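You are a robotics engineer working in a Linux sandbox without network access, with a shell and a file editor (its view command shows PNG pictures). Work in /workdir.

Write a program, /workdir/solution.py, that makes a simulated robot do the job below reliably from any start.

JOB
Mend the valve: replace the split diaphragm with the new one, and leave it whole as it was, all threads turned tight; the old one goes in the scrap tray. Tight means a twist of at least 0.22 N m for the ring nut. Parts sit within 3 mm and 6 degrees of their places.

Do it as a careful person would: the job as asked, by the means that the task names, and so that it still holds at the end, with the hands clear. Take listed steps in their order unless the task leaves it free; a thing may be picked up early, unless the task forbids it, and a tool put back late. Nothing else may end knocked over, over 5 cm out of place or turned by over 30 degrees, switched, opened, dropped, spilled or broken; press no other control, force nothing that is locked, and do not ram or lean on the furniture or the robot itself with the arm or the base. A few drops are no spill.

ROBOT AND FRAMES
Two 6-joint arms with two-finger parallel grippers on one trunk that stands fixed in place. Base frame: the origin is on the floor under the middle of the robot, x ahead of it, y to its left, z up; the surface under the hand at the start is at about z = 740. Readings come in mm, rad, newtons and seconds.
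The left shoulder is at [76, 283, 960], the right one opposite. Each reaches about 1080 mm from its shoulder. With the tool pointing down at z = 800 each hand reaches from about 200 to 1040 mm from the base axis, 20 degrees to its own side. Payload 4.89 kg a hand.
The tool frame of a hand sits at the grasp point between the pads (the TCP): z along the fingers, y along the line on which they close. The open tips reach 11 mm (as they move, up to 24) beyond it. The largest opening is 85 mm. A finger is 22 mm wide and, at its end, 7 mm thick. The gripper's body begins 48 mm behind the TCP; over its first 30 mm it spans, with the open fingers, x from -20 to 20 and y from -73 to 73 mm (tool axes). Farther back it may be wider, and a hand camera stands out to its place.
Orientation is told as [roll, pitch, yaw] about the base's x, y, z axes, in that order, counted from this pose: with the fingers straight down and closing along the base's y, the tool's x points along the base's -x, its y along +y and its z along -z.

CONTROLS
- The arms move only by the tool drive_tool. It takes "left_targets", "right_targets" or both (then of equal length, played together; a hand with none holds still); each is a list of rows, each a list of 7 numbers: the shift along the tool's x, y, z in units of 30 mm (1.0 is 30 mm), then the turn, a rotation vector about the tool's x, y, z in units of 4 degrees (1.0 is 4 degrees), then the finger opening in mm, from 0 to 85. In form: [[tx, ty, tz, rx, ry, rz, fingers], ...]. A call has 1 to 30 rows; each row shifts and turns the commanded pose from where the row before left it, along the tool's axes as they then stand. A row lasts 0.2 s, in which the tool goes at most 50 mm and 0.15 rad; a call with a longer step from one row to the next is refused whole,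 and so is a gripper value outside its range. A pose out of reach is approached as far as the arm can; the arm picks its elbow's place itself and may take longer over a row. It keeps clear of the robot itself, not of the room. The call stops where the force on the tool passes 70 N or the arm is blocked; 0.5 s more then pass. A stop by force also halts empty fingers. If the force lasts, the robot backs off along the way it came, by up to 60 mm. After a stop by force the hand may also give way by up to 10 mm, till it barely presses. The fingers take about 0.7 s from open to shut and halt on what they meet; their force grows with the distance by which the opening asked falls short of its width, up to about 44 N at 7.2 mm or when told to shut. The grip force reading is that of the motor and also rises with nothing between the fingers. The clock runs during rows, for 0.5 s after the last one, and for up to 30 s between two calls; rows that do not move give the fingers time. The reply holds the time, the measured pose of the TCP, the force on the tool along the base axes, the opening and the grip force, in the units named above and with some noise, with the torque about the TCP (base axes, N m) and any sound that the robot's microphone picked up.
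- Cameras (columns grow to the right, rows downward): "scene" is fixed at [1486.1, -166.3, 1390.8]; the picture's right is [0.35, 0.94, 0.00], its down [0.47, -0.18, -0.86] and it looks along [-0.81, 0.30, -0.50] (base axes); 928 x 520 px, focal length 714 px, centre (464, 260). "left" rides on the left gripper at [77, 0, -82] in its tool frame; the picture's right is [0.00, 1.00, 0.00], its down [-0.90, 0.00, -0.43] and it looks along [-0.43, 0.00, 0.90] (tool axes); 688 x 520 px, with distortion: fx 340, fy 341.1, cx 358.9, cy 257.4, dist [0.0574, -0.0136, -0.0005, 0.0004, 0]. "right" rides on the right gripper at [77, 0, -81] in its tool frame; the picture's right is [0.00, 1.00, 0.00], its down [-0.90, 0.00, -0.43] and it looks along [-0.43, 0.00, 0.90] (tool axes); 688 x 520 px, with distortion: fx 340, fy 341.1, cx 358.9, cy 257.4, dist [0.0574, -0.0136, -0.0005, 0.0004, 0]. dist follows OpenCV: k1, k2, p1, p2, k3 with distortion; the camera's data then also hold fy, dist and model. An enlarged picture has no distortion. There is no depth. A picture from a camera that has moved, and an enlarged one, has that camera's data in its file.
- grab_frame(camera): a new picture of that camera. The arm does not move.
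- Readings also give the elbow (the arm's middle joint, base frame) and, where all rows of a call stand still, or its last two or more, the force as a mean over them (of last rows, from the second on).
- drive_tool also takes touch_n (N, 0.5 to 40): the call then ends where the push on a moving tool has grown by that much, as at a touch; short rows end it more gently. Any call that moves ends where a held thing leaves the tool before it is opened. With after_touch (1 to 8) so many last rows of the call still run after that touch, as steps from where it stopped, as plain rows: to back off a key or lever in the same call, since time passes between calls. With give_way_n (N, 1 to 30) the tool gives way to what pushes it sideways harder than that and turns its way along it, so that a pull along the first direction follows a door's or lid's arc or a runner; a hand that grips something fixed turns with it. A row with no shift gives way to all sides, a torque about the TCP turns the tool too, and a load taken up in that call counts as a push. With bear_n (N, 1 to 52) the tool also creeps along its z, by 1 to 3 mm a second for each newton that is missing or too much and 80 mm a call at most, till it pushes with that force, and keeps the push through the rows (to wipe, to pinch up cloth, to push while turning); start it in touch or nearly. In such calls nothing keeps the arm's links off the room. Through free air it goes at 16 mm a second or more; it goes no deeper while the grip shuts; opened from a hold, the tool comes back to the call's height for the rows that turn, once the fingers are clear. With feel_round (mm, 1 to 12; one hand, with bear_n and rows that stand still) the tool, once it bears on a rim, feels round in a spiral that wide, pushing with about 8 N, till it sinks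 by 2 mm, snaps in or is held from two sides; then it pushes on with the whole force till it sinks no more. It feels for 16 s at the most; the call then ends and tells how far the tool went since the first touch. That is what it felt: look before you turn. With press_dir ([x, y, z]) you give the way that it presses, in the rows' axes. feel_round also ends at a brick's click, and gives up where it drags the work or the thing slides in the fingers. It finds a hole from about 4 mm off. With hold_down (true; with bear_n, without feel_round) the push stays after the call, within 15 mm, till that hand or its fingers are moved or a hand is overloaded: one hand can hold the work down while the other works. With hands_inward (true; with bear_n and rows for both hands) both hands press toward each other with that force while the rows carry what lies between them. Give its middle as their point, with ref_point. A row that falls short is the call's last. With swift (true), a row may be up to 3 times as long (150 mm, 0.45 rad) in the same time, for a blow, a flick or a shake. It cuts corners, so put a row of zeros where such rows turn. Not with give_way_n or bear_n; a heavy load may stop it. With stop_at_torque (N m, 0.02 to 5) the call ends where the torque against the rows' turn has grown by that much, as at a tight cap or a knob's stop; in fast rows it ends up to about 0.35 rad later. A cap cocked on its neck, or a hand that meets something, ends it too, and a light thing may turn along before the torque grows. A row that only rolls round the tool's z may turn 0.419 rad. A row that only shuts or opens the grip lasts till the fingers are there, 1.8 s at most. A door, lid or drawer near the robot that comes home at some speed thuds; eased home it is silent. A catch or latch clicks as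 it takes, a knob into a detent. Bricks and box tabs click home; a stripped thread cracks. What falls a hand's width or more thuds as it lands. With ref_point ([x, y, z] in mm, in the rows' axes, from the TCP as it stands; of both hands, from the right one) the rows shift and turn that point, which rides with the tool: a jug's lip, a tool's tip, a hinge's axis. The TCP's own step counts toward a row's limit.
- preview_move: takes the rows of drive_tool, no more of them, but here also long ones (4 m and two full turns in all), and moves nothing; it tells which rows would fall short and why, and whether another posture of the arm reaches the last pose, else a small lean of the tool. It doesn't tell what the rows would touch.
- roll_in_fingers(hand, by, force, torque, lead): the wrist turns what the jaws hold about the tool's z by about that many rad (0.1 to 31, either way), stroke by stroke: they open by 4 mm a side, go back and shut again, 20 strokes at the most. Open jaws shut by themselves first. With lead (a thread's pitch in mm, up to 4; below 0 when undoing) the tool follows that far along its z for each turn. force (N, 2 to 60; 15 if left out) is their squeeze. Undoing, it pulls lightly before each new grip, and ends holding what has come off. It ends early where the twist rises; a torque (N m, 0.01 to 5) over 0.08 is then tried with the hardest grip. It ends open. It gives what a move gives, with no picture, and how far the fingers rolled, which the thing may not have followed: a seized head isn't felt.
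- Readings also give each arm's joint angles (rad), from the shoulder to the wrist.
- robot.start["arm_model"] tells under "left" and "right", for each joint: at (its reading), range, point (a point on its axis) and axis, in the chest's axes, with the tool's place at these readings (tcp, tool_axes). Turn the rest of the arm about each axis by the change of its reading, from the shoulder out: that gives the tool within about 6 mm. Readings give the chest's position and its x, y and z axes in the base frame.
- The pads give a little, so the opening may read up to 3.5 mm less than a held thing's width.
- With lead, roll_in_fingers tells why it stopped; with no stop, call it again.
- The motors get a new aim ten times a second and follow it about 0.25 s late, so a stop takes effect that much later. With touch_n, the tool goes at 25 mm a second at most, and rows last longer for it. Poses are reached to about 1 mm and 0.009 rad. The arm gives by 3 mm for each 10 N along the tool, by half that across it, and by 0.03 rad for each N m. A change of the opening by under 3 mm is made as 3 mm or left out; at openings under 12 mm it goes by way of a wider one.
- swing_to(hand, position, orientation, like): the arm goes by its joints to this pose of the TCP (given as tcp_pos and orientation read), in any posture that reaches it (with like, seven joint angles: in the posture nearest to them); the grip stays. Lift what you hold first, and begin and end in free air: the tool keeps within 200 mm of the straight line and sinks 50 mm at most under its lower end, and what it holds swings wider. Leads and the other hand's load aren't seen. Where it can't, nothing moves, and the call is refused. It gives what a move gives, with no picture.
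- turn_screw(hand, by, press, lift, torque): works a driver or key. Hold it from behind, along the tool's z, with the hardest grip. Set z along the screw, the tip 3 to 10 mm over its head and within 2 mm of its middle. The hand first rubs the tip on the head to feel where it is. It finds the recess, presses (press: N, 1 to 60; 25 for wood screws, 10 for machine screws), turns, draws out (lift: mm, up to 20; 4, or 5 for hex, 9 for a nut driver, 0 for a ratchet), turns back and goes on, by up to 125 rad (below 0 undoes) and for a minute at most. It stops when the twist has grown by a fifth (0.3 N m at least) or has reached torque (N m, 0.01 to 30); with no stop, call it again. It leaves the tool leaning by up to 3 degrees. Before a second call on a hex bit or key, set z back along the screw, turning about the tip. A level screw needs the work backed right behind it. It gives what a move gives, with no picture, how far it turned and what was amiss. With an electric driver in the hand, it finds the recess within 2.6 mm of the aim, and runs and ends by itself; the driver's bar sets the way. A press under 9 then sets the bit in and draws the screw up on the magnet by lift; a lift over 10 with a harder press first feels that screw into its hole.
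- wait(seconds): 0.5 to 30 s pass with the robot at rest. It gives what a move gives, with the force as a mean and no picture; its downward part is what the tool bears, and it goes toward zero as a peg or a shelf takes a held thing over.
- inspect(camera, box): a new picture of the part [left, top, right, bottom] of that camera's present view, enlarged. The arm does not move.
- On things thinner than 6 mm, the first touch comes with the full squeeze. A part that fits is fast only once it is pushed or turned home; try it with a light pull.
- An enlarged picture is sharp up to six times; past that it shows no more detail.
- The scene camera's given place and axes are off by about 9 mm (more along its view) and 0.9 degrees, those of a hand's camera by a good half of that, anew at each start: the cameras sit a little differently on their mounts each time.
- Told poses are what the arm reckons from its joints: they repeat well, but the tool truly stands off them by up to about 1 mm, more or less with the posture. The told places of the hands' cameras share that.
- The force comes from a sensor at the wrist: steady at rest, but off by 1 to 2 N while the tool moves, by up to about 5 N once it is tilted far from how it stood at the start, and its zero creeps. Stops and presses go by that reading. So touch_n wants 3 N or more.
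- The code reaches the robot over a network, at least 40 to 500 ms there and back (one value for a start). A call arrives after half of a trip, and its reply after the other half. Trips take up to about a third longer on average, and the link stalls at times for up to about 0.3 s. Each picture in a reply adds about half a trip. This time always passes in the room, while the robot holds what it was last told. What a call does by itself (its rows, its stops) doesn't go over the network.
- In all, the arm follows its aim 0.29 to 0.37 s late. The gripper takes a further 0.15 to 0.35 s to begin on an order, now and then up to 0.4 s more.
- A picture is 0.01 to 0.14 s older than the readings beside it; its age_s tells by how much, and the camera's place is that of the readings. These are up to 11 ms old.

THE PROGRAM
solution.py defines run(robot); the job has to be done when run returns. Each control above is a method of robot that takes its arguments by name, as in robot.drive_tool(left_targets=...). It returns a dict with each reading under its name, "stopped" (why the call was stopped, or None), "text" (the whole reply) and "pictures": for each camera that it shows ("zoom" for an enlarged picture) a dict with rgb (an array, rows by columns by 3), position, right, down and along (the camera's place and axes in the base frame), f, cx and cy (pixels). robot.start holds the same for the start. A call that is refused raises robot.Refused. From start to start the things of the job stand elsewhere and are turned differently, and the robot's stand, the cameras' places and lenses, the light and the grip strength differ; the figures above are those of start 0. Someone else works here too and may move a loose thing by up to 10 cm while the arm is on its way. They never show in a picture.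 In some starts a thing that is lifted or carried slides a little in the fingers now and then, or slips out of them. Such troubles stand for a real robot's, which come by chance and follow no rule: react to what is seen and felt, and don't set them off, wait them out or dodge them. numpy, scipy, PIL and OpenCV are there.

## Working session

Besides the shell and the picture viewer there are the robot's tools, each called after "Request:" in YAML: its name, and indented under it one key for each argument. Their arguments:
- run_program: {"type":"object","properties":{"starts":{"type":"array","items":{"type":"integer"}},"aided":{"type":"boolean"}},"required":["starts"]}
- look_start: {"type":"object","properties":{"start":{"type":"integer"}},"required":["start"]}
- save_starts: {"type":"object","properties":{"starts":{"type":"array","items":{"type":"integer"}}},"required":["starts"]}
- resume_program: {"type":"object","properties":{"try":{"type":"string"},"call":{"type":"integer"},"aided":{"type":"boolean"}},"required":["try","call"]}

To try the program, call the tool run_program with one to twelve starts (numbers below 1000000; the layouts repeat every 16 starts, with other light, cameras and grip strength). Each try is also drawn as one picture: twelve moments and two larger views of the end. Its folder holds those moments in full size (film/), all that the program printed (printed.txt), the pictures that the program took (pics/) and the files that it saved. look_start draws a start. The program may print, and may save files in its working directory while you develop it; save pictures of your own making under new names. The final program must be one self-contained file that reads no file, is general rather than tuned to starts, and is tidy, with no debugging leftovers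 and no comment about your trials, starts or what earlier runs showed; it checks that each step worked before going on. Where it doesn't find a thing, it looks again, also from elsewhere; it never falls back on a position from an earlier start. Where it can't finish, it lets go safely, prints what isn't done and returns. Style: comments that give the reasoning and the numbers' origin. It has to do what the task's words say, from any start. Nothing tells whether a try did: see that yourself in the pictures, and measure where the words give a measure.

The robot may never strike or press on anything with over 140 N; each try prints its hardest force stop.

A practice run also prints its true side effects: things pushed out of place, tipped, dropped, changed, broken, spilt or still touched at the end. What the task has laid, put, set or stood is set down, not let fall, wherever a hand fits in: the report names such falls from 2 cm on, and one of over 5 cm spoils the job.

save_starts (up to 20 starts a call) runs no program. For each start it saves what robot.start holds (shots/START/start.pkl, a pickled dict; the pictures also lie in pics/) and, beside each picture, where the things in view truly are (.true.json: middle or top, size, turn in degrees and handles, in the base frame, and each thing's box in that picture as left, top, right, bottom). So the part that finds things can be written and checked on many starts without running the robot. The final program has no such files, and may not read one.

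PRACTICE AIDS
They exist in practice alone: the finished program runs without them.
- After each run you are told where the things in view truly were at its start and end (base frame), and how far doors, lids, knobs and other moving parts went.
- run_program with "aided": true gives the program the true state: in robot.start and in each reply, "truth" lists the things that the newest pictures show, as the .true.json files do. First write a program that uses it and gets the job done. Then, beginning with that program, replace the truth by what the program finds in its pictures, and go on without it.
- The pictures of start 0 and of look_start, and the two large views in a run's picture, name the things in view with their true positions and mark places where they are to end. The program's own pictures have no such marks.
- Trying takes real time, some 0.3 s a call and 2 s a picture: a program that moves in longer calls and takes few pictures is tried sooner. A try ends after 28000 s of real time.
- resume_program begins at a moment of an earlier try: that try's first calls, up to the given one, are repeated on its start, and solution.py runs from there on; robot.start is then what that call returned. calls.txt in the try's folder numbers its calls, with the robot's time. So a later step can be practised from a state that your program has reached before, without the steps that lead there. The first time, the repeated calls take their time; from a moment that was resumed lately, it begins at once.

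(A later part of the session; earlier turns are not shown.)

```bash
cd /workdir; cat src/30_arm.py src/40_bench.py
```

```text
class Setback(Exception):
    """A step didn't work out. The job looks again and carries on from what it then sees."""


class Slipped(Setback):
    pass


def make_pose(place, yaw=0.0, lean=0.0):
    """A pose of the tool: place of the TCP, yaw, and lean about the line on which the fingers close, which stays
    level. A lean above zero lifts the camera."""
    return np.array([*place, yaw, lean], float)


def raised(pose, by):
    return pose + [0, 0, by, 0, 0]


def tool_axes(pose):
    (cy, cl), (sy, sl) = np.cos(pose[3:]), np.sin(pose[3:])
    return np.array([[-cy * cl, -sy, -cy * sl], [-sy * cl, cy, -sy * sl], [sl, 0, -cl]])


def wrapped(angle):
    return (angle + np.pi) % (2 * np.pi) - np.pi


def steps_between(start, end, shift, twist):
    """Poses from start (left out) to end, at most shift mm and twist rad apart."""
    count = max(np.linalg.norm(end[:3] - start[:3]) / shift, np.linalg.norm(end[3:] - start[3:]) / twist)
    return list(np.linspace(start, end, int(np.ceil(count - 0.05)) + 1)[1:])


class Links:
    """Where the arm's links are for a pose of the tool, in closed form, with the lengths from its model."""

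    RADIUS = 48  # of the wrist's housings, which are thicker than the forearm

    def __init__(self, start, side):
        model, chest = start["arm_model"][side], np.array(start["chest position"])
        point, axis, tcp = np.array(model["point"]) + chest, np.array(model["axis"]), np.array(model["tcp"]) + chest
        wrist = point[5] + ((point[6] - point[5]) @ axis[5]) * axis[5]
        self.shoulder = point[0]
        self.upper, self.fore = (np.linalg.norm(np.cross(point[b] - point[a], axis[1])) for a, b in ((1, 3), (3, 4)))
        self.aside = (point[0] - wrist) @ axis[1]
        self.wrist, self.tool = np.linalg.norm(wrist - point[5]), np.linalg.norm(tcp - wrist)
        self.roll_range = model["range"][6][1]

    def facing(self, pose):
        x, y, _ = pose[:3] - self.tool * tool_axes(pose)[:, 2] - self.shoulder
        return np.arctan2(y, x) + np.arcsin(np.clip(self.aside / np.hypot(x, y), -1, 1))

    def points(self, pose):
        """Points along the forearm and the wrist, or None where the pose is out of reach."""
        facing, (_, across, along) = self.facing(pose), tool_axes(pose).T
        normal = np.array([-np.sin(facing), np.cos(facing), 0])
        link = unit(np.cross(along, normal))
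        roll = np.arctan2(-across @ link, across @ np.cross(link, along))
        wrist = pose[:3] - self.tool * along
        knuckle = wrist - self.wrist * link
        end = knuckle + self.aside * normal
        span = np.linalg.norm(end - self.shoulder)
        # 6 mm short of the stretched arm, where it still follows well, and 0.15 rad short of the wrist's stop.
        if not 250 < span < self.upper + self.fore - 6 or max(abs(roll), abs(pose[3] - facing)) > self.roll_range - 0.15:
            return None
        way = (end - self.shoulder) / span
        out = (self.upper ** 2 - self.fore ** 2 + span ** 2) / (2 * span)
        elbow = self.shoulder + out * way + np.sqrt(self.upper ** 2 - out ** 2) * np.cross(way, normal)
        corners = [elbow, end, end + 20 * normal, knuckle, wrist, wrist - 15 * along, wrist + 60 * along]
        return np.vstack([np.linspace(a, b, 8) for a, b in zip(corners, corners[1:])])

    def reaches(self, pose):
        return self.points(pose) is not None


class Arm:
    """Turns poses into the rows of drive_tool. Rows are steps from the commanded pose, which the robot doesn't tell,
    so the arm reckons it (aim) and takes the measured pose for it wherever the two are known to agree."""

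    def __init__(self, robot, side):
        self.robot, self.side, self.links = robot, side, Links(robot.start, side)
        self.opening, self.load = 85.0, None  # load: the held body in the tool frame
        self.read(robot.start, sync=True)

    def read(self, reply, sync=False):
        self.text, self.stopped = reply["text"], reply["stopped"]
        self.place = np.array(reply[self.side + "_tcp_pos"], float)
        self.axes = Rotation.from_euler("xyz", reply[self.side + "_orientation"]).as_matrix() @ np.diag([-1, 1, -1])
        self.width = reply[self.side + "_grip_width"]
        # A pose out of reach isn't reported as a stop, but it leaves the command where the hand is.
        self.astray = not sync and np.linalg.norm(self.place - self.aim[0]) > 5
        if sync or self.stopped or self.astray:
            self.aim = self.place, self.axes
        if self.load is not None and (self.width < 2 or "left the tool" in (self.stopped or "")):
            self.load = None
            raise Slipped("it slipped out of the fingers")

    @property
    def pose(self):
        place, axes = self.aim
        pose = make_pose(place, np.arctan2(-axes[0, 1], axes[1, 1]), np.arctan2(axes[2, 0], -axes[2, 2]))
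        facing = self.links.facing(pose)
        pose[3] = facing + wrapped(pose[3] - facing)
        return pose

    def held(self):
        return self.load.moved(self.axes, self.place)

    def drive(self, poses, **options):
        """One row for each pose. Tells whether all of them ran."""
        for first in range(0, len(poses), 30):
            rows = []
            for pose in poses[first:first + 30]:
                (place, axes), self.aim = self.aim, (pose[:3], tool_axes(pose))
                twist = Rotation.from_matrix(axes.T @ self.aim[1]).as_rotvec(degrees=True)
                rows.append([float(v) for v in (*(pose[:3] - place) @ axes / 30, *twist / 4, self.opening)])
            self.read(self.robot.drive_tool(**{self.side + "_targets": rows}, **options))
            if self.stopped or self.astray:
                return False
        return True

    def move(self, *path):
        """Through free air; gently with a load. The arm only corrects errors of over a millimetre, so the last 3 mm
        are two short rows downward, after which it stands within half a millimetre of its command."""
        shift, twist = (40, 0.13) if self.load is None else (16, 0.09)
        poses, goal = [self.pose], path[-1]
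        for pose in [*path[:-1], raised(goal, 3)]:
            leg = steps_between(poses[-1], pose, shift, twist)
            poses += leg + leg[-1:] * 2  # the arm lags by two rows, and would cut the corner
        if not self.drive(poses[1:] + [raised(goal, 1.5), goal]):
            raise Setback("the hand was stopped on its way")
        self.aim = self.place, self.axes

    def settle(self, pose):
        """Corrects what is left of the way to a pose that has to be met closely."""
        for _ in range(3):
            if np.linalg.norm(self.place[:2] - pose[:2]) > 0.3 or np.abs(self.pose - pose)[3:].max() > 0.004:
                self.move(pose)

    def feel_to(self, goal, force, row=1.5):
        """Goes toward the goal until it meets this force. Tells whether it did. A stop takes 0.25 s, so the length
        of a row sets how far the force overshoots: by about 4 N for each mm."""
        return not self.drive(steps_between(self.pose, goal, row, 0.05) + [goal], touch_n=force)

    def touch_down(self, goal, force, row=1.5):
        """As feel_to, but since the force reading wanders, a touch counts only if it comes again at the same place."""
        last = None
        while self.feel_to(goal, force, row):
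            if last is not None and last - self.place[2] < 0.7:
                return True
            last = self.place[2]
        return False

    def feel_round(self):
        """Circles a held part on the rim that it has met, till it sinks in."""
        rows = {self.side + "_targets": [[0] * 6 + [self.opening]] * 5}
        self.read(self.robot.drive_tool(**rows, bear_n=12, feel_round=3), sync=True)

    def set_fingers(self, opening):
        self.opening = float(min(opening, 85))
        if opening > 0:
            self.load = None
        self.read(self.robot.drive_tool(**{self.side + "_targets": [[0] * 6 + [self.opening]] * 2}))

    def roll(self, **options):
        """Turns what is between the fingers, stroke by stroke. Tells why that ended, if not for want of strokes."""
        self.load = None
        self.read(self.robot.roll_in_fingers(hand=self.side, force=30, **options), sync=True)
        return self.stopped or ""


class Part:
    """seat: height of its foot over the table when it is on the valve. band: the cylinder that the fingers take,
    as (from, to, diameter). tips: how far over its foot the fingertips come, so that they clear what it sits on.
    lying: its tilt when it lies on its side. rights: a tilt from which it surely drops back onto its foot, a third
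    of its tipping angle. area: how much of its paint shows from above (mm2). Tilts are in degrees."""

    def __init__(self, name, shape, seat, band, tips, lying, rights, area):
        self.name, self.shape, self.seat, self.band, self.tips = name, shape, seat, band, tips
        self.lying, self.rights, self.area = lying, rights, area
        self.width = band[2]
        self.body = None  # where it was last seen or put; None while that isn't known
        self.lead = None  # where to start looking for it


VALVE_HEIGHT = 115  # of the cap's top over the table; this and the heights below are measured from pictures
NECK_FOOT = 42
SLIDE = 15  # room left under a carried part, which may slide down in the fingers
YAWS = np.radians([0, -30, 30, -60, 60, -90, 90, -120, 120, -150, 150, -180])
LEANS = np.radians(np.arange(-45, 56, 5))  # beyond these the camera or the box opposite it meets the table


def around(angle):
    """An angle and those half a turn and a whole turn from it; the wrist's range decides between them."""
    return sorted(angle + np.pi * np.arange(-2, 3), key=abs)[:3]


class Bench:
    """What is known of the things on the table, and the grips, places and paths that follow from it."""

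    def __init__(self, links):
        self.links = links
        self.table = 740.0  # as the task tells it, until the hand has felt the valve's height
        self.outline = None
        self.base, self.tray, self.leaflet = base_sketch(), tray_sketch(), leaflet_sketch()
        self.old = Part("split diaphragm", diaphragm_shape("brown"), 48, (4, 19.4, 13.8), 11.5, 120, 22, 650)
        self.new = Part("new diaphragm", diaphragm_shape("blue"), 48, (4, 19.4, 13.8), 11.5, 120, 22, 650)
        self.plunger = Part("plunger", PLUNGER, 67.5, (0, 26.4, 14), 4, 90, 8, 250)
        self.tube = Part("guide tube", TUBE, 52, (10, 47.4, 20.6), 16, 103, 11, 1100)
        self.nut = Part("ring nut", NUT, 46, (0, 19, 52.6), 2, 90, 22, 1900)
        self.coil = Part("coil", COIL, 65, (0, 36, 37.6), 8, 90, 15, 650)
        self.cap = Part("cap", CAP, 101, (0, 12.7, 27.8), 2, 90, 21, 600)
        self.order = [self.new, self.plunger, self.tube, self.nut, self.coil, self.cap]  # as on the leaflet
        self.parts = [self.old, *self.order]
        self.stack = [self.old, *self.order[1:]]  # what sits on the valve, from the bottom up
        self.clutter = []  # places where something stood that no part accounts for

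    def on_axis(self, height):
        return np.array([*self.base.place[:2], self.table + height])

    def set_valve(self, place, table):
        self.table = table
        self.base.place = np.array([*place[:2], table])
        for part in self.stack:
            part.body = Body(part.shape, self.on_axis(part.seat))

    def bodies(self, skip=None):
        known = [part.body for part in self.parts if part.body is not None and part is not skip]
        return [Body(NECK, self.on_axis(NECK_FOOT)), *known]

    def things(self, skip=None):
        """All that stands on the table, each with how unsure its place is (mm)."""
        things = [(thing, 0) for thing in self.bodies(skip) + self.base.boxes() + self.clutter]
        for sketch, doubt in ((self.tray, 1), (self.leaflet, 4)):
            things += [(box, doubt) for box in sketch.boxes()] if sketch.place is not None else []
        return things

    def near(self, point, skip):
        """The things that may hide something at this point."""
        return [thing for thing, _ in self.things(skip) if thing.distance(point) < 60 and thing not in self.clutter]

    def inside_table(self, place):
        return cv2.pointPolygonTest(self.outline, (float(place[0]), float(place[1])), True)

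    def stands(self, part):
        return part.body is not None and part.body.tilt < 0.1 and abs(part.body.foot[2] - self.table) < 2

    def seated(self, part, body, loose=0.0):
        """Whether the body is at the part's place, or up to loose mm over it; with about half the task's tolerance."""
        x, y, z = body.foot - self.on_axis(part.seat)
        return np.hypot(x, y) < 2 and -1.8 < z < 1.5 + loose and body.tilt < 0.07

    def in_tray(self, part):
        if part.body is None or self.tray.place is None:
            return False
        x, y, z = (part.body.middle - self.tray.place) @ turn(self.tray.yaw * UP)
        return abs(x) < 42 and abs(y) < 30 and z < 20

    def relief(self, centre, radius, skip):
        """A function that gives the height of whatever is topmost under points near the centre."""
        cell = 1.5
        size = int(2 * radius / cell) + 1
        heights = np.full((size, size), self.table, np.float32)

        def cells(points):
            return tuple(np.clip((points[..., i] - centre[i] + radius) / cell, 0, size - 1).astype(int) for i in (0, 1))

        for thing, _ in self.things(skip):
            if thing not in self.clutter and thing.distance(np.array([*centre[:2], thing.middle[2]])) < 1.5 * radius:
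                points = thing.surface(1)
                points = points[np.abs(points[:, :2] - centre[:2]).max(axis=1) < radius]
                np.maximum.at(heights, cells(points), points[:, 2])
        return lambda points: heights[cells(points)]

    def clear(self, poses, points, things, room):
        """Whether the arm reaches these poses with its links and these points of the tool frame clear of things."""
        for pose in poses:
            links = self.links.points(pose)
            if links is None:
                return False
            world = pose[:3] + points @ tool_axes(pose).T
            world = world[np.argsort(world[:, 2])]
            if world[0, 2] < self.table + room:
                return False
            for thing, doubt in things:
                low = world[:np.searchsorted(world[:, 2], thing.top + room + doubt)]
                if len(low) and thing.distance(low).min() < room + doubt:
                    return False
                if links[:, 2].min() < thing.top + 80 and thing.distance(links).min() < Links.RADIUS + 10 + doubt:
                    return False
        return True

    def route(self, start, goal, opening, load):
        """Up, over and down, as low as there is room, since a part that slips then has the least way to fall."""
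        points, things = hand_points(opening), self.things()
        if load is not None:
            points = np.vstack([points, load.surface(5), load.surface(5) + [0, 0, SLIDE]])

        def lifted(pose, level):
            pose = raised(pose, level - pose[2])
            while pose[2] > self.table and not self.links.reaches(raised(pose, 3)):
                pose = raised(pose, -5)
            return pose

        # If the straight way is barred, go round by a point nearer to the robot or farther to its right.
        detours = [[]] + [[(start + goal) / 2 + [x, y, 0, 0, 0]] for x, y in ((-120, 0), (0, -120), (-150, -200))]
        for detour in detours:
            for level in max(start[2], goal[2]) + np.arange(0, 220, 8):
                path = [lifted(pose, level) for pose in (start, *detour, goal)]
                poses = sum((steps_between(a, b, 12, 0.12) for a, b in zip(path, path[1:])), [])
                if (self.clear(poses, points, things, 8)
                        and self.clear(steps_between(path[-1], goal, 12, 1), points, things, 1)):
                    return [*path, goal]
        raise Setback("the hand has no free way there")

    def viewpoints(self, target, heights, count, skip):
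        """Up to count poses from which the camera sees the target past everything else, from well apart."""
        things = self.things()
        hiding = [thing for thing, _ in self.things(skip) if isinstance(thing, Box) or thing.distance(target) > 12]

        def sees(pose):
            sight = np.linspace(target, pose[:3] + tool_axes(pose) @ CAMERA, 40)[4:]
            return (self.links.reaches(raised(pose, 10)) and self.clear([pose], hand_points(85), things, 12)
                    and all(thing.distance(sight).min() > 3 for thing in hiding))

        options = []
        for yaw in YAWS:
            poses = (make_pose(target + [-back * np.cos(yaw), -back * np.sin(yaw), height], yaw)
                     for back in (0, 40, 80, 120) for height in heights)
            options += islice(filter(sees, poses), 1)
        chosen = []

        def merit(pose):
            apart = min([np.pi / 2] + [abs(wrapped(pose[3] - other[3])) for other in chosen])
            return apart - 0.1 * abs(pose[3]) - 0.003 * np.linalg.norm(pose[:3] - target)

        for _ in range(min(count, len(options))):
            chosen.append(max(options, key=merit))
        return chosen

    def can_grip(self, part, pose, opening):
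        """Whether the open hand gets down to this pose, and then shuts on the part's band alone."""
        things = self.things()
        return (self.clear([pose], hand_points(part.width + 3), things, 0.8)
                and self.clear([raised(pose, up) for up in (0, 8, 16, 26, 40)], hand_points(opening), things, 1))

    def straight_grip(self, part):
        """A pose and an opening with which the tool's z runs along the part's axis, or None."""
        body = part.body
        heading = np.arctan2(body.axis[1], body.axis[0])
        if body.tilt < 0.06:
            angles = [(yaw, 0) for yaw in YAWS]
        else:
            angles = [(yaw, body.tilt * np.cos(yaw - heading)) for yaw in around(heading) if body.tilt < 0.7]
        for opening in (part.width + 14, part.width + 7):
            for yaw, lean in angles:
                pose = make_pose(body.at(part.tips + tip_reach(part.width)), yaw, lean)
                if self.can_grip(part, pose, opening):
                    return pose, opening
        return None

    def slanted_grip(self, part):
        """For a part that lies or is hard to get at: a pose, an opening, and the lean at which to set it down.
        The hand takes it leaning one way and puts it down leaning the other, which turns it by up to 100 degrees.
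        Best is to stand it up; else to lay it on its side for a second go; else just to move it into the open."""
        body = part.body
        aims = [(0, 0), (part.rights / 2, 0.3), (part.rights, 0.6), (part.lying, 3)]
        options = []
        for yaw in YAWS if np.sin(body.tilt) < 0.06 else around(np.arctan2(body.axis[1], body.axis[0])):
            tilt = np.arctan2(body.axis[:2] @ [np.cos(yaw), np.sin(yaw)], body.axis[2])
            turns = [(wrapped(side * np.radians(aim) - tilt), cost) for aim, cost in aims for side in {-1, 1}]
            options += [(cost + max(abs(lean), abs(lean + by)) + 0.02 * abs(yaw), yaw, lean, lean + by)
                        for by, cost in {*turns, (0, 6)} for lean in LEANS if LEANS[0] <= lean + by <= LEANS[-1]]
        for _, yaw, lean, last_lean in sorted(options):
            for pose in self.pad_places(part, yaw, lean, last_lean):
                for opening in (2 * part.shape.radius + 14, part.width + 7):
                    if self.can_grip(part, pose, opening):
                        return pose, opening, last_lean
        raise Setback(f"there is no room to take hold of the {part.name}")

    def pad_places(self, part, yaw, lean, last_lean):
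        """A few poses in which the pads cover enough of the part's band and stay off the table, both as they take
        it and as they put it down."""
        axes, last_axes = tool_axes(make_pose(UP, yaw, lean)), tool_axes(make_pose(UP, yaw, last_lean))
        tip, hand = tip_reach(part.width), hand_points(part.width)
        middle = part.body.at(sum(part.band[:2]) / 2)
        load = part.body.moved(axes.T, -middle @ axes)
        offsets = np.insert(grid(np.array([0, tip - 8]), 22, 1.5), 1, 0, axis=1)  # of the band's middle from the TCP
        band = offsets[:, None] + np.array([load.at(h) for h in np.arange(part.band[0] + 0.5, part.band[1])])
        covered = ((np.abs(band[..., 0]) < 11) & (band[..., 2] < tip) & (band[..., 2] > tip - 37)).sum(axis=1)
        gap = np.minimum(middle[2] - offsets @ axes[2] + (hand @ axes[2]).min() - self.table,
                         (hand @ last_axes[2]).min() - offsets @ last_axes[2] - (load.surface(3) @ last_axes[2]).min())
        merit = np.where((covered >= 7) & (gap > 1.3), np.minimum(covered, 14) + 1.5 * np.minimum(gap, 4), 0.0)
        poses = []
        while merit.max() > 0 and len(poses) < 5:
            best = offsets[merit.argmax()]
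            poses.append(make_pose(middle - axes @ best, yaw, lean))
            merit[np.linalg.norm(offsets - best, axis=1) < 3] = 0
        return poses

    def resting_pose(self, load, spots, lean, yaw, opening):
        """A pose in which the held body rests on one of the spots, with room to let go and to come back for it;
        and that spot."""
        things, surface = self.things(), load.surface(3)
        for spot in spots:
            for other in sorted(YAWS, key=lambda other: abs(other - yaw)):
                axes = tool_axes(make_pose(UP, other, lean))
                pose = make_pose(spot - [*(axes @ load.middle)[:2], (surface @ axes[2]).min()], other, lean)
                if (self.links.reaches(raised(make_pose(spot + 15 * unit(spot - self.links.shoulder)), 130))
                        and self.clear([raised(pose, up) for up in (7, 20, 40, 70)], hand_points(opening), things, 7)):
                    return pose, spot
        raise Setback("there is no free place to put it down")

    def free_spots(self, part, near, gap):
        """Places on the table at least gap mm from everything and well in from its edge, the nearest first."""
        spots = grid(near, 420, 10)
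        spots = np.column_stack([spots, np.full(len(spots), self.table)])
        for thing, doubt in self.things():
            spots = spots[thing.distance(spots + 3 * UP) > part.shape.radius + gap + 3 * doubt]
        spots = spots[np.argsort(np.linalg.norm(spots - near, axis=1))]
        return (spot for spot in spots if self.inside_table(spot) > 90)
```

```bash
cd /workdir; cat src/50_job.py; cat dev/hooks.py dev/build.sh
```

```text
class Eyes:
    """Takes the pictures, and keeps each camera's error and how it renders the table."""

    def __init__(self, robot, arm):
        self.robot, self.arm = robot, arm
        self.mounts = {"scene": np.zeros(6), arm.side: np.zeros(6)}
        self.table_colours = {}
        self.first = View(robot.start["pictures"][arm.side], np.zeros(6)), arm.place, arm.axes

    def view(self, camera, picture):
        view = View(picture, self.mounts[camera], self.table_colours.get(camera))
        hand = finger_boxes(self.arm.width, self.arm.place, self.arm.axes)
        hand += [Box(box.middle - box.half, box.middle + box.half, self.arm.place, self.arm.axes)
                 for box in HAND_BOXES[:None if camera == "scene" else 1]]
        view.usable &= 1 - view.covered_by(hand)
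        return view

    def wide(self, camera):
        return self.view(camera, self.robot.grab_frame(camera=camera)["pictures"][camera])

    def close(self, point, radius):
        """An enlarged picture from the hand, of what lies within radius of the point."""
        view, place, axes = self.first
        view.correct(self.mounts[self.arm.side])
        point = place + axes @ ((point - self.arm.place) @ self.arm.axes)  # the camera rides with the tool
        half = max(radius * view.scale(point), 45)  # six times is as sharp as it gets
        size = np.array(view.usable.shape[::-1])
        middle = np.clip(view.project(point), 20, size - 20)
        box = [int(v) for v in (*np.maximum(middle - half, 0), *np.minimum(middle + half, size))]
        return self.view(self.arm.side, self.robot.inspect(camera=self.arm.side, box=box)["pictures"]["zoom"])

    def learn_table(self, camera, view, centre):
        """Most of what lies within a hand's length or two of the centre is bare table."""
        points = grid(centre, 200, 10)
        view.table_colour = self.table_colours[camera] = view.colour_at(np.insert(points, 2, centre[2], axis=1))

    def calibrate(self, views, foot):
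        """The fixed stack, seen from all round, gives both its place and the hand camera's error: the one stays
        while the other turns with the wrist. Returns the place of its foot."""
        def level(points):
            return np.full(points.shape[:-1], foot[2])

        for view in views:
            view.correct(np.zeros(6))
        seen = [search(STACK, [view], grid(foot, 22, 1), [UP], level, 2, 1)[0].foot[:2] for view in views]
        rates = np.vstack([np.hstack([np.eye(2), -view.axes[:2, :2]]) for view in views])
        start = np.linalg.lstsq(rates, np.concatenate(seen), rcond=None)[0]
        foot, mount = np.array([*start[:2], foot[2]]), np.array([*start[2:], 0, 0, 0, 0])
        spreads = [20, 20, 5, 5, 5, 0.01, 0.01, 0.01]  # the task gives about 5 mm and half a degree for the camera
        for reach in (3, 3, 2, 2, 1.5, 1.5, 1, 1, 0.7, 0.5, 0.3, 0.3, 0.3):
            for view in views:
                view.correct(mount)
            equations = [edge_equations(view, Body(STACK, foot), (), reach) for view in views]
            step = solve_step(equations, [0, 1, *range(6, 12)], reach, spreads, np.r_[0, 0, mount])
            foot, mount = foot + [*step[:2], 0], mount + step[2:]
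        if min(votes.mean() for _, _, votes in equations) < 0.4:
            raise Setback("the pictures of the valve don't agree")
        self.mounts[self.arm.side] = mount
        return foot


THREAD_PITCH = 2.0  # the nut rises 6 mm in the three turns that free it
THREAD_RISE = 6.3  # where it sits before its thread takes
TIGHT = 0.35  # N m: over the 0.22 asked by more than the wrist's reading wanders


class Job:
    """Each step looks first, acts, and looks again; what comes next always follows from what was last seen."""

    def __init__(self, robot):
        self.robot, self.arm = robot, Arm(robot, "left")  # the valve stands beyond the right arm's reach
        self.eyes, self.bench = Eyes(robot, self.arm), Bench(self.arm.links)
        self.ready = self.checked = self.shaken = False
        self.nut_tight = True
        self.holding = None

    # Moving and looking

    def go(self, goal):
        self.arm.move(*self.bench.route(self.arm.pose, goal, round(self.arm.opening or self.arm.width), self.arm.load))

    def views_of(self, point, radius, count, skip=None):
        """Enlarged pictures of a place from up to count sides."""
        poses = self.bench.viewpoints(point, np.array([25, 45, 75, 110]) + radius, count, skip)
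        if poses and self.arm.opening < 85:
            self.arm.set_fingers(85)
        views = []
        for pose in sorted(poses, key=lambda pose: abs(pose[3] - self.arm.pose[3])):
            self.go(pose)
            views.append(self.eyes.close(point, radius))
        return views

    def overview(self, point):
        """The hand camera's whole picture from high over a place, or None if the hand can't get there."""
        for pose in self.bench.viewpoints(np.array([*point[:2], self.bench.table + 120]), (130, 100, 70), 1, None):
            if self.arm.opening < 85:
                self.arm.set_fingers(85)
            self.go(pose)
            return self.eyes.wide(self.arm.side)
        return None

    def survey(self, view=None):
        """Someone may have moved the leaflet or the tray, by up to 100 mm."""
        bench, view = self.bench, view or self.eyes.wide("scene")
        before = bench.leaflet.place
        if before is None:
            bench.leaflet.watch(view, [bench.base.place + [0, 150, 0]], 330, 3)
        else:
            bench.leaflet.watch(view, [before], 150, 3)
        red = view.patches("red", bench.table + 12, 8000)[:3]
        bench.tray.watch(view, [np.array([*place[:2], bench.table]) for place in red], 45, 2)
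        if before is not None and bench.leaflet.place is not before:
            print("The leaflet has been moved.")

    # Getting ready

    def spot_valve(self, view):
        """The foot of the stack in a wide picture, or None. Its drawings on the leaflet have the wrong size."""
        foot = self.bench.table + self.bench.nut.seat
        guesses = [search(STACK, [view], grid(place, 30, 2.5), [UP], lambda p: np.full(p.shape[:-1], foot), 2.5, 1)[0]
                   for place in view.patches("yellow", foot + 37, 700)[:6]]
        matches = [Match(guess, [view], (), (5, 5, 1), 0.01) for guess in guesses]
        best = max((match for match in matches if match.good), key=lambda match: match.score, default=None)
        return best and np.array([*best.body.foot[:2], foot])

    def first_sight(self):
        """A wide picture that shows the valve, with the foot of its stack: from the scene camera, or else from the
        hand as it passes high over the table."""
        front = np.array([700, 80, self.bench.table])  # the middle of what the left hand reaches
        for camera, place in (("scene", None), ("scene", (480, 60)), ("left", (680, 60)), ("left", (640, 260))):
            if place:
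                self.arm.move(make_pose((*place, self.bench.table + 330)))
            view = self.eyes.wide(camera)
            self.eyes.learn_table(camera, view, front)
            foot = self.spot_valve(view)
            if foot is not None:
                return view, foot
        raise Setback("the valve is nowhere to be seen")

    def trace_table(self, view):
        """The table's outline, as far as the picture shows it."""
        mask = cv2.morphologyEx(np.uint8(view.paint("table") > 0.4), cv2.MORPH_OPEN, np.ones((7, 7)))
        patch = max(cv2.findContours(mask, cv2.RETR_EXTERNAL, cv2.CHAIN_APPROX_SIMPLE)[0], key=cv2.contourArea)
        self.bench.outline = cv2.convexHull(np.float32(view.cast(patch[:, 0], self.bench.table)[:, :2]))

    def get_ready(self):
        bench, arm, eyes = self.bench, self.arm, self.eyes
        view, foot = self.first_sight()
        bench.set_valve(foot, bench.table)
        self.survey(view)
        above = self.overview(foot - [40, 0, 0])
        eyes.learn_table(arm.side, above, bench.base.place - [0, 100, 0])
        foot = self.spot_valve(above)
        if foot is None:
            raise Setback("the hand's camera doesn't show the valve")
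        bench.set_valve(foot, bench.table)

        # Three quarter turns fix the camera sideways; a higher and an oblique view fix its depth and its tilt.
        views, cap_top = [], bench.on_axis(VALVE_HEIGHT)
        for offset, yaw in (((-45, -20, 95), 0), ((0, 0, 45), -90), ((0, 0, 45), 150), ((0, 0, 45), 75), ((0, 0, 40), 0)):
            self.go(make_pose(cap_top + offset, np.radians(yaw)))
            views.append(eyes.close(bench.on_axis(85), 52))
        foot = eyes.calibrate(views, foot)

        # The shut fingertips feel the cap's top, which gives every height; the pictures alone can't.
        arm.set_fingers(0)
        arm.move(make_pose((*foot[:2], cap_top[2] + tip_reach(0) + 12)))
        touched = arm.touch_down(raised(arm.pose, -26), 3, row=1)
        table = arm.place[2] - tip_reach(0) - VALVE_HEIGHT
        arm.move(raised(arm.pose, 25))
        if not touched:
            raise Setback("the fingers didn't find the valve's cap")
        foot = eyes.calibrate(views, np.array([*foot[:2], table + bench.nut.seat]))
        bench.set_valve(foot, table)

        # The scene camera is turned till it shows the valve where it is now known to be.
        scene = eyes.wide("scene")
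        eyes.learn_table("scene", scene, bench.base.place - [150, 100, 0])
        seen = self.spot_valve(scene)
        if seen is not None:
            eyes.mounts["scene"][3:] += np.cross(*(unit((place - scene.eye) @ scene.axes) for place in (seen, foot)))
            scene.correct(eyes.mounts["scene"])
        self.trace_table(view if seen is None else scene)
        bench.leaflet.place = bench.tray.place = None
        self.survey(scene)
        above.correct(eyes.mounts[arm.side])
        bench.base.yaw = bench.base.best(above, bench.base.place, 1, bench.base.yaws, 2)[2]
        bench.leaflet.sharpen(above)
        bench.tray.sharpen(above)
        scene = eyes.view("scene", self.robot.start["pictures"]["scene"])
        scene.known = scene.covered_by(bench.leaflet.boxes() if bench.leaflet.place is not None else [])
        blue = [place for place in scene.patches("blue", table + 10, bench.new.area) if bench.inside_table(place) > 0]
        bench.new.lead = blue[0] if blue else bench.base.place
        self.ready = True

    # Finding parts

    def note(self, part, body):
        """Keeps a seen pose, made exact where the part can only be standing straight."""
        if part is self.bench.coil and body.axis[2] < 0:  # its two ends are alike
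            body = Body.about(body.shape, body.middle, -body.axis)
        if body.tilt < 0.06:
            body = Body.about(body.shape, body.middle, UP)
        part.body, part.lead = body, body.middle

    def lose(self, part):
        if part in self.bench.stack:
            self.bench.stack.remove(part)
        part.body = None

    def confirm(self, part, count=2):
        """Whether the part shows where it is thought to be. If not, it counts as lost."""
        bench, body = self.bench, part.body
        part.lead = body.middle
        views = self.views_of(body.middle, max(part.shape.radius, part.shape.height / 2) + 14, count, part)
        match = best_along(body, UP, (0, 3, -3, 7), views, bench.near(body.middle, part), 1.5) if views else None
        if not (match and match.good):
            self.lose(part)
        elif part not in bench.stack:
            self.note(part, match.body)
        elif not bench.seated(part, match.body, THREAD_RISE + 1 if part is bench.nut else 0):
            self.lose(part)
        elif part is bench.nut:
            part.body = Body(NUT, [*bench.base.place[:2], match.body.foot[2]])
        return part.body is not None

    def leads(self, part):
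        """Places that are worth a close look: patches of the part's paint and where it was last; then the valve
        and the tray, on which a patch doesn't stand out; then patches anywhere else on the table."""
        bench = self.bench
        sweep = [place for place in grid(part.lead, 600, 190) if bench.inside_table(place) > 30]
        for index, vantage in enumerate([part.lead, *sorted(sweep, key=lambda p: np.linalg.norm(p - part.lead[:2]))[1:]]):
            view = self.overview(vantage)
            if view:
                view.known = cv2.dilate(view.covered_by(thing for thing, _ in bench.things(part)), np.ones((9, 9)))
                for paint in {"black", "yellow"} if part is bench.coil else part.shape.paints[:1]:
                    patches = view.patches(paint, bench.table + 12, part.area)
                    yield from [place for place in patches if bench.inside_table(place) > 0][:3]
            if index == 0:
                yield part.lead
                yield bench.base.place
                axes = turn(bench.base.yaw * UP)
                yield from (bench.base.place + axes @ [x, y, 0] for x in (-55, 0, 55) for y in (-42, 42))
                if bench.tray.place is not None:
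                    yield from (bench.tray.place + turn(bench.tray.yaw * UP) @ [x, 0, 0] for x in (-25, 25))

    def examine(self, part, place):
        """The part's best match within 36 mm of a place, whichever way up it is and whatever it rests on."""
        bench, size = self.bench, max(part.shape.radius, part.shape.height / 2)
        ground = bench.relief(place, 50 + 1.5 * size, part)
        point = np.array([*place[:2], min(ground(place[:2]), bench.table + 85) + 12])
        views = self.views_of(point, 36 + size, 3, part)
        if not views:
            return None
        others = bench.near(point, part)
        for view in views:
            view.known = view.covered_by(others)
        tilts = (0, 20, 45, 70, part.lying, 135, 160, 180)
        matches = [best_match(part.shape, views, grid(place, 36, 2.5), directions(tilts), ground, others)]
        if np.linalg.norm(place[:2] - bench.base.place[:2]) < 36:
            seat = Body(part.shape, bench.on_axis(part.seat))
            matches.append(best_along(seat, UP, (0, 3, 6, 9), views, others, 1.5))
        return max(matches, key=lambda match: match.score)

    def find(self, part):
        """Leaves the part's pose freshly measured, from two sides at least: one picture alone would confuse
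        its height with its distance."""
        if part.body is not None and self.confirm(part):
            return
        tried = []
        for place in self.leads(part):
            if all(np.linalg.norm(place[:2] - other[:2]) > 15 for other in tried):
                tried.append(place)
                match = self.examine(part, place)
                if match and match.good:
                    return self.note(part, match.body)
        raise Setback(f"the {part.name} is nowhere to be seen")

    def gauge_load(self):
        """Measures how far the held part has slid in the fingers."""
        part, arm, body = self.holding, self.arm, self.arm.held()
< truncated lines 284-315 >
...t = False
            if not any("still held" in arm.roll(by=-31, lead=-THREAD_PITCH) for _ in range(4)):
                raise Setback("the ring nut doesn't come off")
        self.lose(part)
        self.holding, arm.load = part, load
        if arm.feel_to(raised(arm.pose, 8), 30):  # the cap lets go at under 10 N, and the rest is loose
            raise Setback(f"the {part.name} is caught on something")

    def carry(self, goal):
        """Lifts first. If the fingers have closed in meanwhile, the part has slid to a narrower place and hangs low."""
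        arm = self.arm
        arm.move(self.bench.route(arm.pose, goal, round(arm.width), arm.load)[0])
        if arm.width < self.holding.width - 4:
            self.gauge_load()
        self.go(goal)

    def let_go(self, opening):
        arm, part = self.arm, self.holding
        body, self.holding = arm.held(), None
        part.lead = body.middle
        arm.set_fingers(opening)
        arm.move(raised(arm.pose, np.clip(body.top + 15 - arm.place[2] + tip_reach(opening), 20, 60)))

    def still_free(self, spot):
        """Whether a last look shows the place as it was planned with: bare table, or the tray's middle."""
        bench, part = self.bench, self.holding
        if part is bench.old:
            view = self.eyes.wide(self.arm.side)
            self.survey()
            bench.tray.sharpen(view)
            return np.linalg.norm(spot[:2] - bench.tray.place[:2]) < 8
        view = self.eyes.close(spot, part.shape.radius + 30)
        view.usable &= 1 - view.covered_by(self.arm.held().moved(np.eye(3), -down * UP) for down in (-3, 5, SLIDE))
        pixels = view.project(np.insert(grid(spot, part.shape.radius + 15, 2), 2, spot[2], axis=1))
        foreign = (view.paint("table")[view.index(pixels)] < 0.1) & view.shows(pixels)
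        if foreign.sum() * 4 < 100:  # mm2; the plunger's top, the smallest thing here, has 150
            return True
        bench.clutter.append(Box((-20, -20, 0), (20, 20, 30), view.cast(pixels[foreign].mean(axis=0), spot[2])))
        return False

    def put_away(self, lean=0.0):
        """Sets the held part down: the old diaphragm in the tray, any other on the nearest free place."""
        arm, bench, part = self.arm, self.bench, self.holding
        upright = (tool_axes(make_pose(UP, 0, lean)) @ arm.load.axis)[2] > 0.998
        opening = (part.width if upright else 2 * part.shape.radius) + 14
        for _ in range(4):
            if part is bench.old:
                spots = [bench.tray.place + 4 * UP]
            else:
                spots = bench.free_spots(part, np.array([*arm.place[:2], bench.table]), 34 if lean == 0 else 60)
            pose, spot = bench.resting_pose(arm.load, spots, lean, arm.pose[3], opening)
            self.carry(raised(pose, 65))
            if self.still_free(spot):
                break
        else:
            raise Setback(f"there is no free place for the {part.name}")
        arm.move(raised(arm.pose, spot[2] + SLIDE + 8 - arm.held().surface(3)[:, 2].min()))
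        arm.touch_down(raised(pose, -6), 3)
        middle = arm.held().middle
        self.let_go(opening)
        if upright:
            part.body = Body(part.shape, [*middle[:2], spot[2]])
            self.confirm(part, 1)

    # The steps

    def clear_away(self, part, again=False):
        """Brings a part from the valve, or from wherever it has got to, to where it can wait."""
        bench = self.bench
        if not again:
            self.find(part)
            if self.put_by(part):
                return
        self.survey()
        if part is bench.old and bench.tray.place is None:
            self.look_for_tray()
        straight = None if again else bench.straight_grip(part)
        pose, opening, lean = (*straight, 0.0) if straight else bench.slanted_grip(part)
        self.pick(part, pose, opening)
        self.put_away(lean)

    def look_for_tray(self):
        for vantage in ((650, 50), (500, 150), (800, 0)):
            view = self.overview(vantage)
            if view:
                self.survey(view)
            if self.bench.tray.place is not None:
                return
        raise Setback("the scrap tray is nowhere to be seen")

    def fit(self, part):
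        """Puts the next part onto the valve."""
        arm, bench = self.arm, self.bench
        self.find(part)
        self.survey()
        grip = bench.straight_grip(part)
        if grip is None:
            return self.clear_away(part, again=True)
        self.pick(part, *grip)
        seat = bench.on_axis(part.seat + (THREAD_RISE if part is bench.nut else 0))
        homes = (make_pose(seat - tool_axes(make_pose(UP, yaw)) @ arm.load.foot, yaw) for yaw in YAWS)
        home = next((pose for pose in homes if bench.clear([pose], hand_points(grip[1]), bench.things(), 0.5)), None)
        if home is None:
            raise Setback("there is no room for the hand at the valve")
        top = max(body.top for body in bench.bodies() if np.linalg.norm(body.foot[:2] - seat[:2]) < 5)
        over = raised(home, top - seat[2] + SLIDE + 4)
        self.carry(over)
        arm.settle(over)
        if not self.push_home(home, seat):
            arm.move(over)
            raise Setback(f"the {part.name} doesn't go home")
        self.let_go(grip[1])
        part.body = Body(part.shape, seat)
        bench.stack.append(part)
        if not self.confirm(part):
            raise Setback(f"the {part.name} doesn't sit as it should")

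    def push_home(self, home, seat):
        """Every fit has a chamfer of 1.5 mm, along which a firm push guides the part; the cap has to snap on.
        Where the hand stops short, a picture tells whether the part has slid in the fingers or is caught on a rim."""
        arm = self.arm
        for _ in range(3):
            arm.touch_down(raised(home, -12), 22 if self.holding is self.bench.cap else 10, row=2)
            if arm.held().foot[2] > seat[2] + 1:
                self.gauge_load()
            if arm.held().foot[2] < seat[2] + 1.3:
                return True
            arm.feel_round()
            home = make_pose((*arm.place[:2], home[2]), home[3])
        return False

    def tighten(self, nut):
        """The twist also rises when the nut is cocked on its thread, so it has to end as low as it stood at first."""
        arm, bench = self.arm, self.bench
        self.survey()
        grip = bench.straight_grip(nut)
        if grip is None:
            raise Setback("there is no room to turn the ring nut")
        self.take_hold(nut, *grip)
        twisted = any("torque asked" in arm.roll(by=31, lead=THREAD_PITCH, torque=TIGHT) for _ in range(4))
        arm.set_fingers(grip[1])
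        arm.move(raised(arm.pose, 25))
        nut.body = Body(NUT, bench.on_axis(nut.seat))
        self.nut_tight = self.confirm(nut) and twisted and bench.seated(nut, nut.body)
        if not self.nut_tight:
            if twisted:
                self.lose(nut)  # it comes off again and starts afresh
            raise Setback("the ring nut isn't tight yet")

    def check(self, part):
        """After a fall, or at the end: is what was last put in place still there?"""
        self.shaken = False
        if not self.confirm(part):
            self.shaken = True

    def put_by(self, part):
        return self.bench.in_tray(part) if part is self.bench.old else self.bench.stands(part)

    def next_step(self):
        bench, stack = self.bench, self.bench.stack
        stripping = bench.old in stack
        due = bench.order[len(stack)] if not stripping and len(stack) < len(bench.order) else None
        if not self.ready:
            return self.get_ready,
        for part in reversed(bench.parts):
            if part not in stack and not self.put_by(part) and (part is not due or part.body is None):
                return (self.find if part.body is None else self.clear_away), part
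        if self.shaken and stack:
            return self.check, stack[-1]
        if stripping:
            return self.clear_away, stack[-1]
        if bench.nut in stack and not self.nut_tight:
            return self.tighten, bench.nut
        if due:
            return self.fit, due
        if not self.checked:
            self.checked = True
            return self.check, bench.old
        return None

    def recover(self, setback):
        """Leaves the hand empty and off the work."""
        arm, part = self.arm, self.holding
        if isinstance(setback, Slipped):
            self.holding, self.shaken = None, True
            part.lead = arm.place
            self.robot.wait(seconds=3)  # till it has come to rest
        elif part:
            try:
                self.put_away(arm.pose[4])
            except Slipped as slipped:
                return self.recover(slipped)
            except Setback:
                arm.touch_down(raised(arm.pose, -150), 3)
                self.let_go(part.width + 14)
        arm.drive(steps_between(arm.pose, raised(arm.pose, 30), 10, 1))

    def work(self):
        """Twelve moves and the nut make the job; the limits leave room for several mishaps."""
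        setbacks = Counter()
        for _ in range(70):
            step = self.next_step()
            if step is None:
                return
            try:
                step[0](*step[1:])
            except Setback as setback:
                name = f"{self.holding.name}: " if isinstance(setback, Slipped) else ""
                print(f"Setback: {name}{setback}.")
                self.recover(setback)
                setbacks[name + str(setback)] += 1
                if max(setbacks.values()) > 3:
                    return

    def undone(self):
        bench = self.bench
        if not self.ready:
            return ["the valve hasn't been touched"]
        left = [f"the {part.name} isn't on the valve" for part in bench.order if part not in bench.stack]
        left += [] if bench.in_tray(bench.old) else ["the split diaphragm isn't in the scrap tray"]
        return left + ([] if self.nut_tight else ["the ring nut isn't tight"])

    def withdraw(self):
        if self.ready:
            self.go(make_pose(self.bench.base.place + [-220, -80, 290]))


def run(robot):
    idle = Arm(robot, "right")  # it would be in the left arm's way, and in the scene camera's
    idle.move(make_pose((450, -450, max(idle.place[2], 1050))))
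    job = Job(robot)
    try:
        job.work()
        job.withdraw()
    except (Setback, robot.Refused) as trouble:
        print(f"Stopped: {trouble}.")
    undone = job.undone()
    print("Not done: " + "; ".join(undone) + "." if undone else "The valve is mended.")


# ---------------- development hooks (never part of the final file) ----------------
import pickle as _pk, time as _tm, traceback as _tb
np.set_printoptions(precision=1, suppress=True, linewidth=200)
_LOG = open('log.txt', 'w'); _J = []; _T = {}; _N = [0]
_NAMES = {'coil': 'solenoid coil', 'cap': 'retaining cap'}
def _log(*a): print(*a, file=_LOG, flush=True)
def _truth(part): return _T.get(_NAMES.get(part.name, part.name))
def _desc(b): return 'None' if b is None else f'{b.middle} t{np.degrees(b.tilt):.0f}'
def _cmp(part):
    t = _truth(part)
    return '' if t is None else f" truth {t['centre']} t{t['tilt']}"
class _Spy:
    def __init__(s, robot): s._r = robot; s.start = robot.start; s.Refused = robot.Refused; s.clock = 0; s._take(robot.start)
    def _take(s, r):
        for t in r.get('truth') or []:
            if 'centre' not in t: continue
            o = _T.get(t['name'])
            if o and t['name'] in ('leaflet', 'scrap tray') and np.linalg.norm(np.subtract(o['centre'], t['centre'])) > 1.5:
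                _log(f"    !! {t['name']} moved {o['centre']} y{o['yaw']} -> {t['centre']} y{t['yaw']}")
            _T[t['name']] = t
        s.clock = r.get('clock', s.clock)
    def __getattr__(s, name):
        f = getattr(s._r, name)
        def call(**k):
            r = f(**k); _N[0] += 1; s._take(r)
            heard = [l for l in r['text'].split('\n') if 'heard' in l or 'rolled' in l]
            if (r.get('stopped') and 'touch' not in r['stopped'][:60]) or heard or (r.get('stopped') and _V):
                _log(f"    #{_N[0]} {name} t={s.clock:.0f} p={r.get('left_tcp_pos')} F={r.get('left_ft_force')} w={r.get('left_grip_width')} {(r.get('stopped') or '')[:70]} {heard}")
            return r
        return call
_V = False
def _wrap(cls, name, after, before=None):
    f = getattr(cls, name)
    def g(self, *a, **k):
        if before: before(self, *a)
        r = f(self, *a, **k)
        if after: after(self, r, *a)
        return r
    setattr(cls, name, g)
def _step(j, r):
    _J[:] = [j]
    if r: _log(f"#{_N[0]} t={j.robot.clock:.0f} cpu={_tm.process_time():.0f} {r[0].__name__} {r[1].name if r[1:] else ''}")
_wrap(Job, 'next_step', _step)
_wrap(Job, 'get_ready', lambda j, r: _log('   valve', j.bench.base.place, 'yaw', np.degrees(j.bench.base.yaw), _cmp(j.bench.cap), 'mount', j.eyes.mounts['left'][:3], np.degrees(j.eyes.mounts['left'][3:]), '\n   leaflet', j.bench.leaflet.place, np.degrees(j.bench.leaflet.yaw), [(t['centre'], t['yaw']) for t in [_T.get('leaflet')] if t], 'tray', j.bench.tray.place, np.degrees(j.bench.tray.yaw), [(t['centre'], t['yaw']) for t in [_T.get('scrap tray')] if t]))
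_ba = best_along
def best_along(body, way, shifts, views, others, play):
    m = _ba(body, way, shifts, views, others, play)
    _log(f"   along n={len(views)} d={m.body.middle - body.middle} t{np.degrees(m.body.tilt):.1f} sup={m.support:.2f} col={m.colour:.2f}")
    if not m.good: _pk.dump((body, way, shifts, [_bare(v) for v in views], others, play), open(f'along{_N[0]}.pkl', 'wb')) if False else None
    return m
_wrap(Job, 'confirm', lambda j, r, p, *a: None if r else _log(f'   #{_N[0]} NOT confirmed', p.name, _cmp(p)))
_wrap(Job, 'examine', lambda j, m, p, place: _log(f'   #{_N[0]} examine {place}', m and f'{_desc(m.body)} sup={m.support:.2f} col={m.colour:.2f} sc={m.score:.0f}', _cmp(p)))
_wrap(Job, 'take_hold', lambda j, r, p, pose, o: _log(f'   hold {_desc(p.body)}{_cmp(p)} yaw={np.degrees(pose[3]):.0f} lean={np.degrees(pose[4]):.0f} off={j.arm.place - pose[:3]} w={j.arm.width}'))
_wrap(Job, 'let_go', None, lambda j, o: _log(f'   let go {_desc(j.arm.held())}{_cmp(j.holding)} lean={np.degrees(j.arm.pose[4]):.0f}'))
_wrap(Job, 'still_free', lambda j, r, s: None if r else _log(f'   #{_N[0]} spot {s} not free'))
_wrap(Job, 'recover', None, lambda j, s: _log(f'   #{_N[0]} SETBACK {s} at {j.arm.place} {(j.arm.stopped or "")[:80]} astray={j.arm.astray}'))
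_run = run
def run(robot):
    try: _run(_Spy(robot))
    except Exception: print(_tb.format_exc()[-1500:])
    _log('end', _N[0], 'calls, cpu', _tm.process_time())
#!/bin/bash
# build.sh [extra dev files]: solution.py = src/*.py + extras
cd /workdir; cat src/*.py "$@" > solution.py; python -c "import ast;ast.parse(open('solution.py').read())"; python -m pyflakes solution.py 2>/dev/null | head; wc -l solution.py
```

```bash
cd /workdir; sed -n 280,320p src/50_job.py
```

```text
    def gauge_load(self):
        """Measures how far the held part has slid in the fingers."""
        part, arm, body = self.holding, self.arm, self.arm.held()
        view = self.eyes.close(body.middle + 6 * arm.axes[:, 2], max(part.shape.radius, part.shape.height / 2) + 18)
        slides = np.arange(-3, part.shape.height - part.tips, 3)
        match = best_along(body, arm.axes[:, 2], slides, [view], self.bench.near(body.middle, part), 0.3)
        if match.support > 0.4:
            arm.load = arm.load.moved(np.eye(3), UP * ((match.body.middle - body.middle) @ arm.axes[:, 2]))

    # Handling parts

    def take_hold(self, part, pose, opening):
        arm = self.arm
        over = raised(pose, np.clip(part.body.top + 8 - pose[2] + tip_reach(opening), 15, 50))
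        self.go(raised(over, 8))
        arm.set_fingers(opening)
        arm.move(over)
        arm.settle(over)
        if arm.touch_down(pose, 5, row=2.5) and arm.place[2] > pose[2] + 2:
            arm.move(over)
            raise Setback(f"the fingers met something on their way down to the {part.name}")
        arm.set_fingers(0)
        if not part.width - 4 < arm.width < part.width + 2:  # the pads give by up to 3.5 mm
            arm.set_fingers(opening)
            arm.move(over)
            raise Setback(f"the fingers didn't shut on the {part.name}")

    def pick(self, part, pose, opening):
        """Takes the part and lifts it loose."""
        arm, bench = self.arm, self.bench
        self.take_hold(part, pose, opening)
        load = part.body.moved(arm.axes.T, -arm.place @ arm.axes)
        load = load.moved(np.eye(3), [0, -load.at(sum(part.band[:2]) / 2)[1], 0])  # the fingers centre it
        if part is bench.nut and bench.seated(part, part.body, THREAD_RISE - 3):
            self.nut_tight = False
            if not any("still held" in arm.roll(by=-31, lead=-THREAD_PITCH) for _ in range(4)):
                raise Setback("the ring nut doesn't come off")
        self.lose(part)
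        self.holding, arm.load = part, load
        if arm.feel_to(raised(arm.pose, 8), 30):  # the cap lets go at under 10 N, and the rest is loose
```

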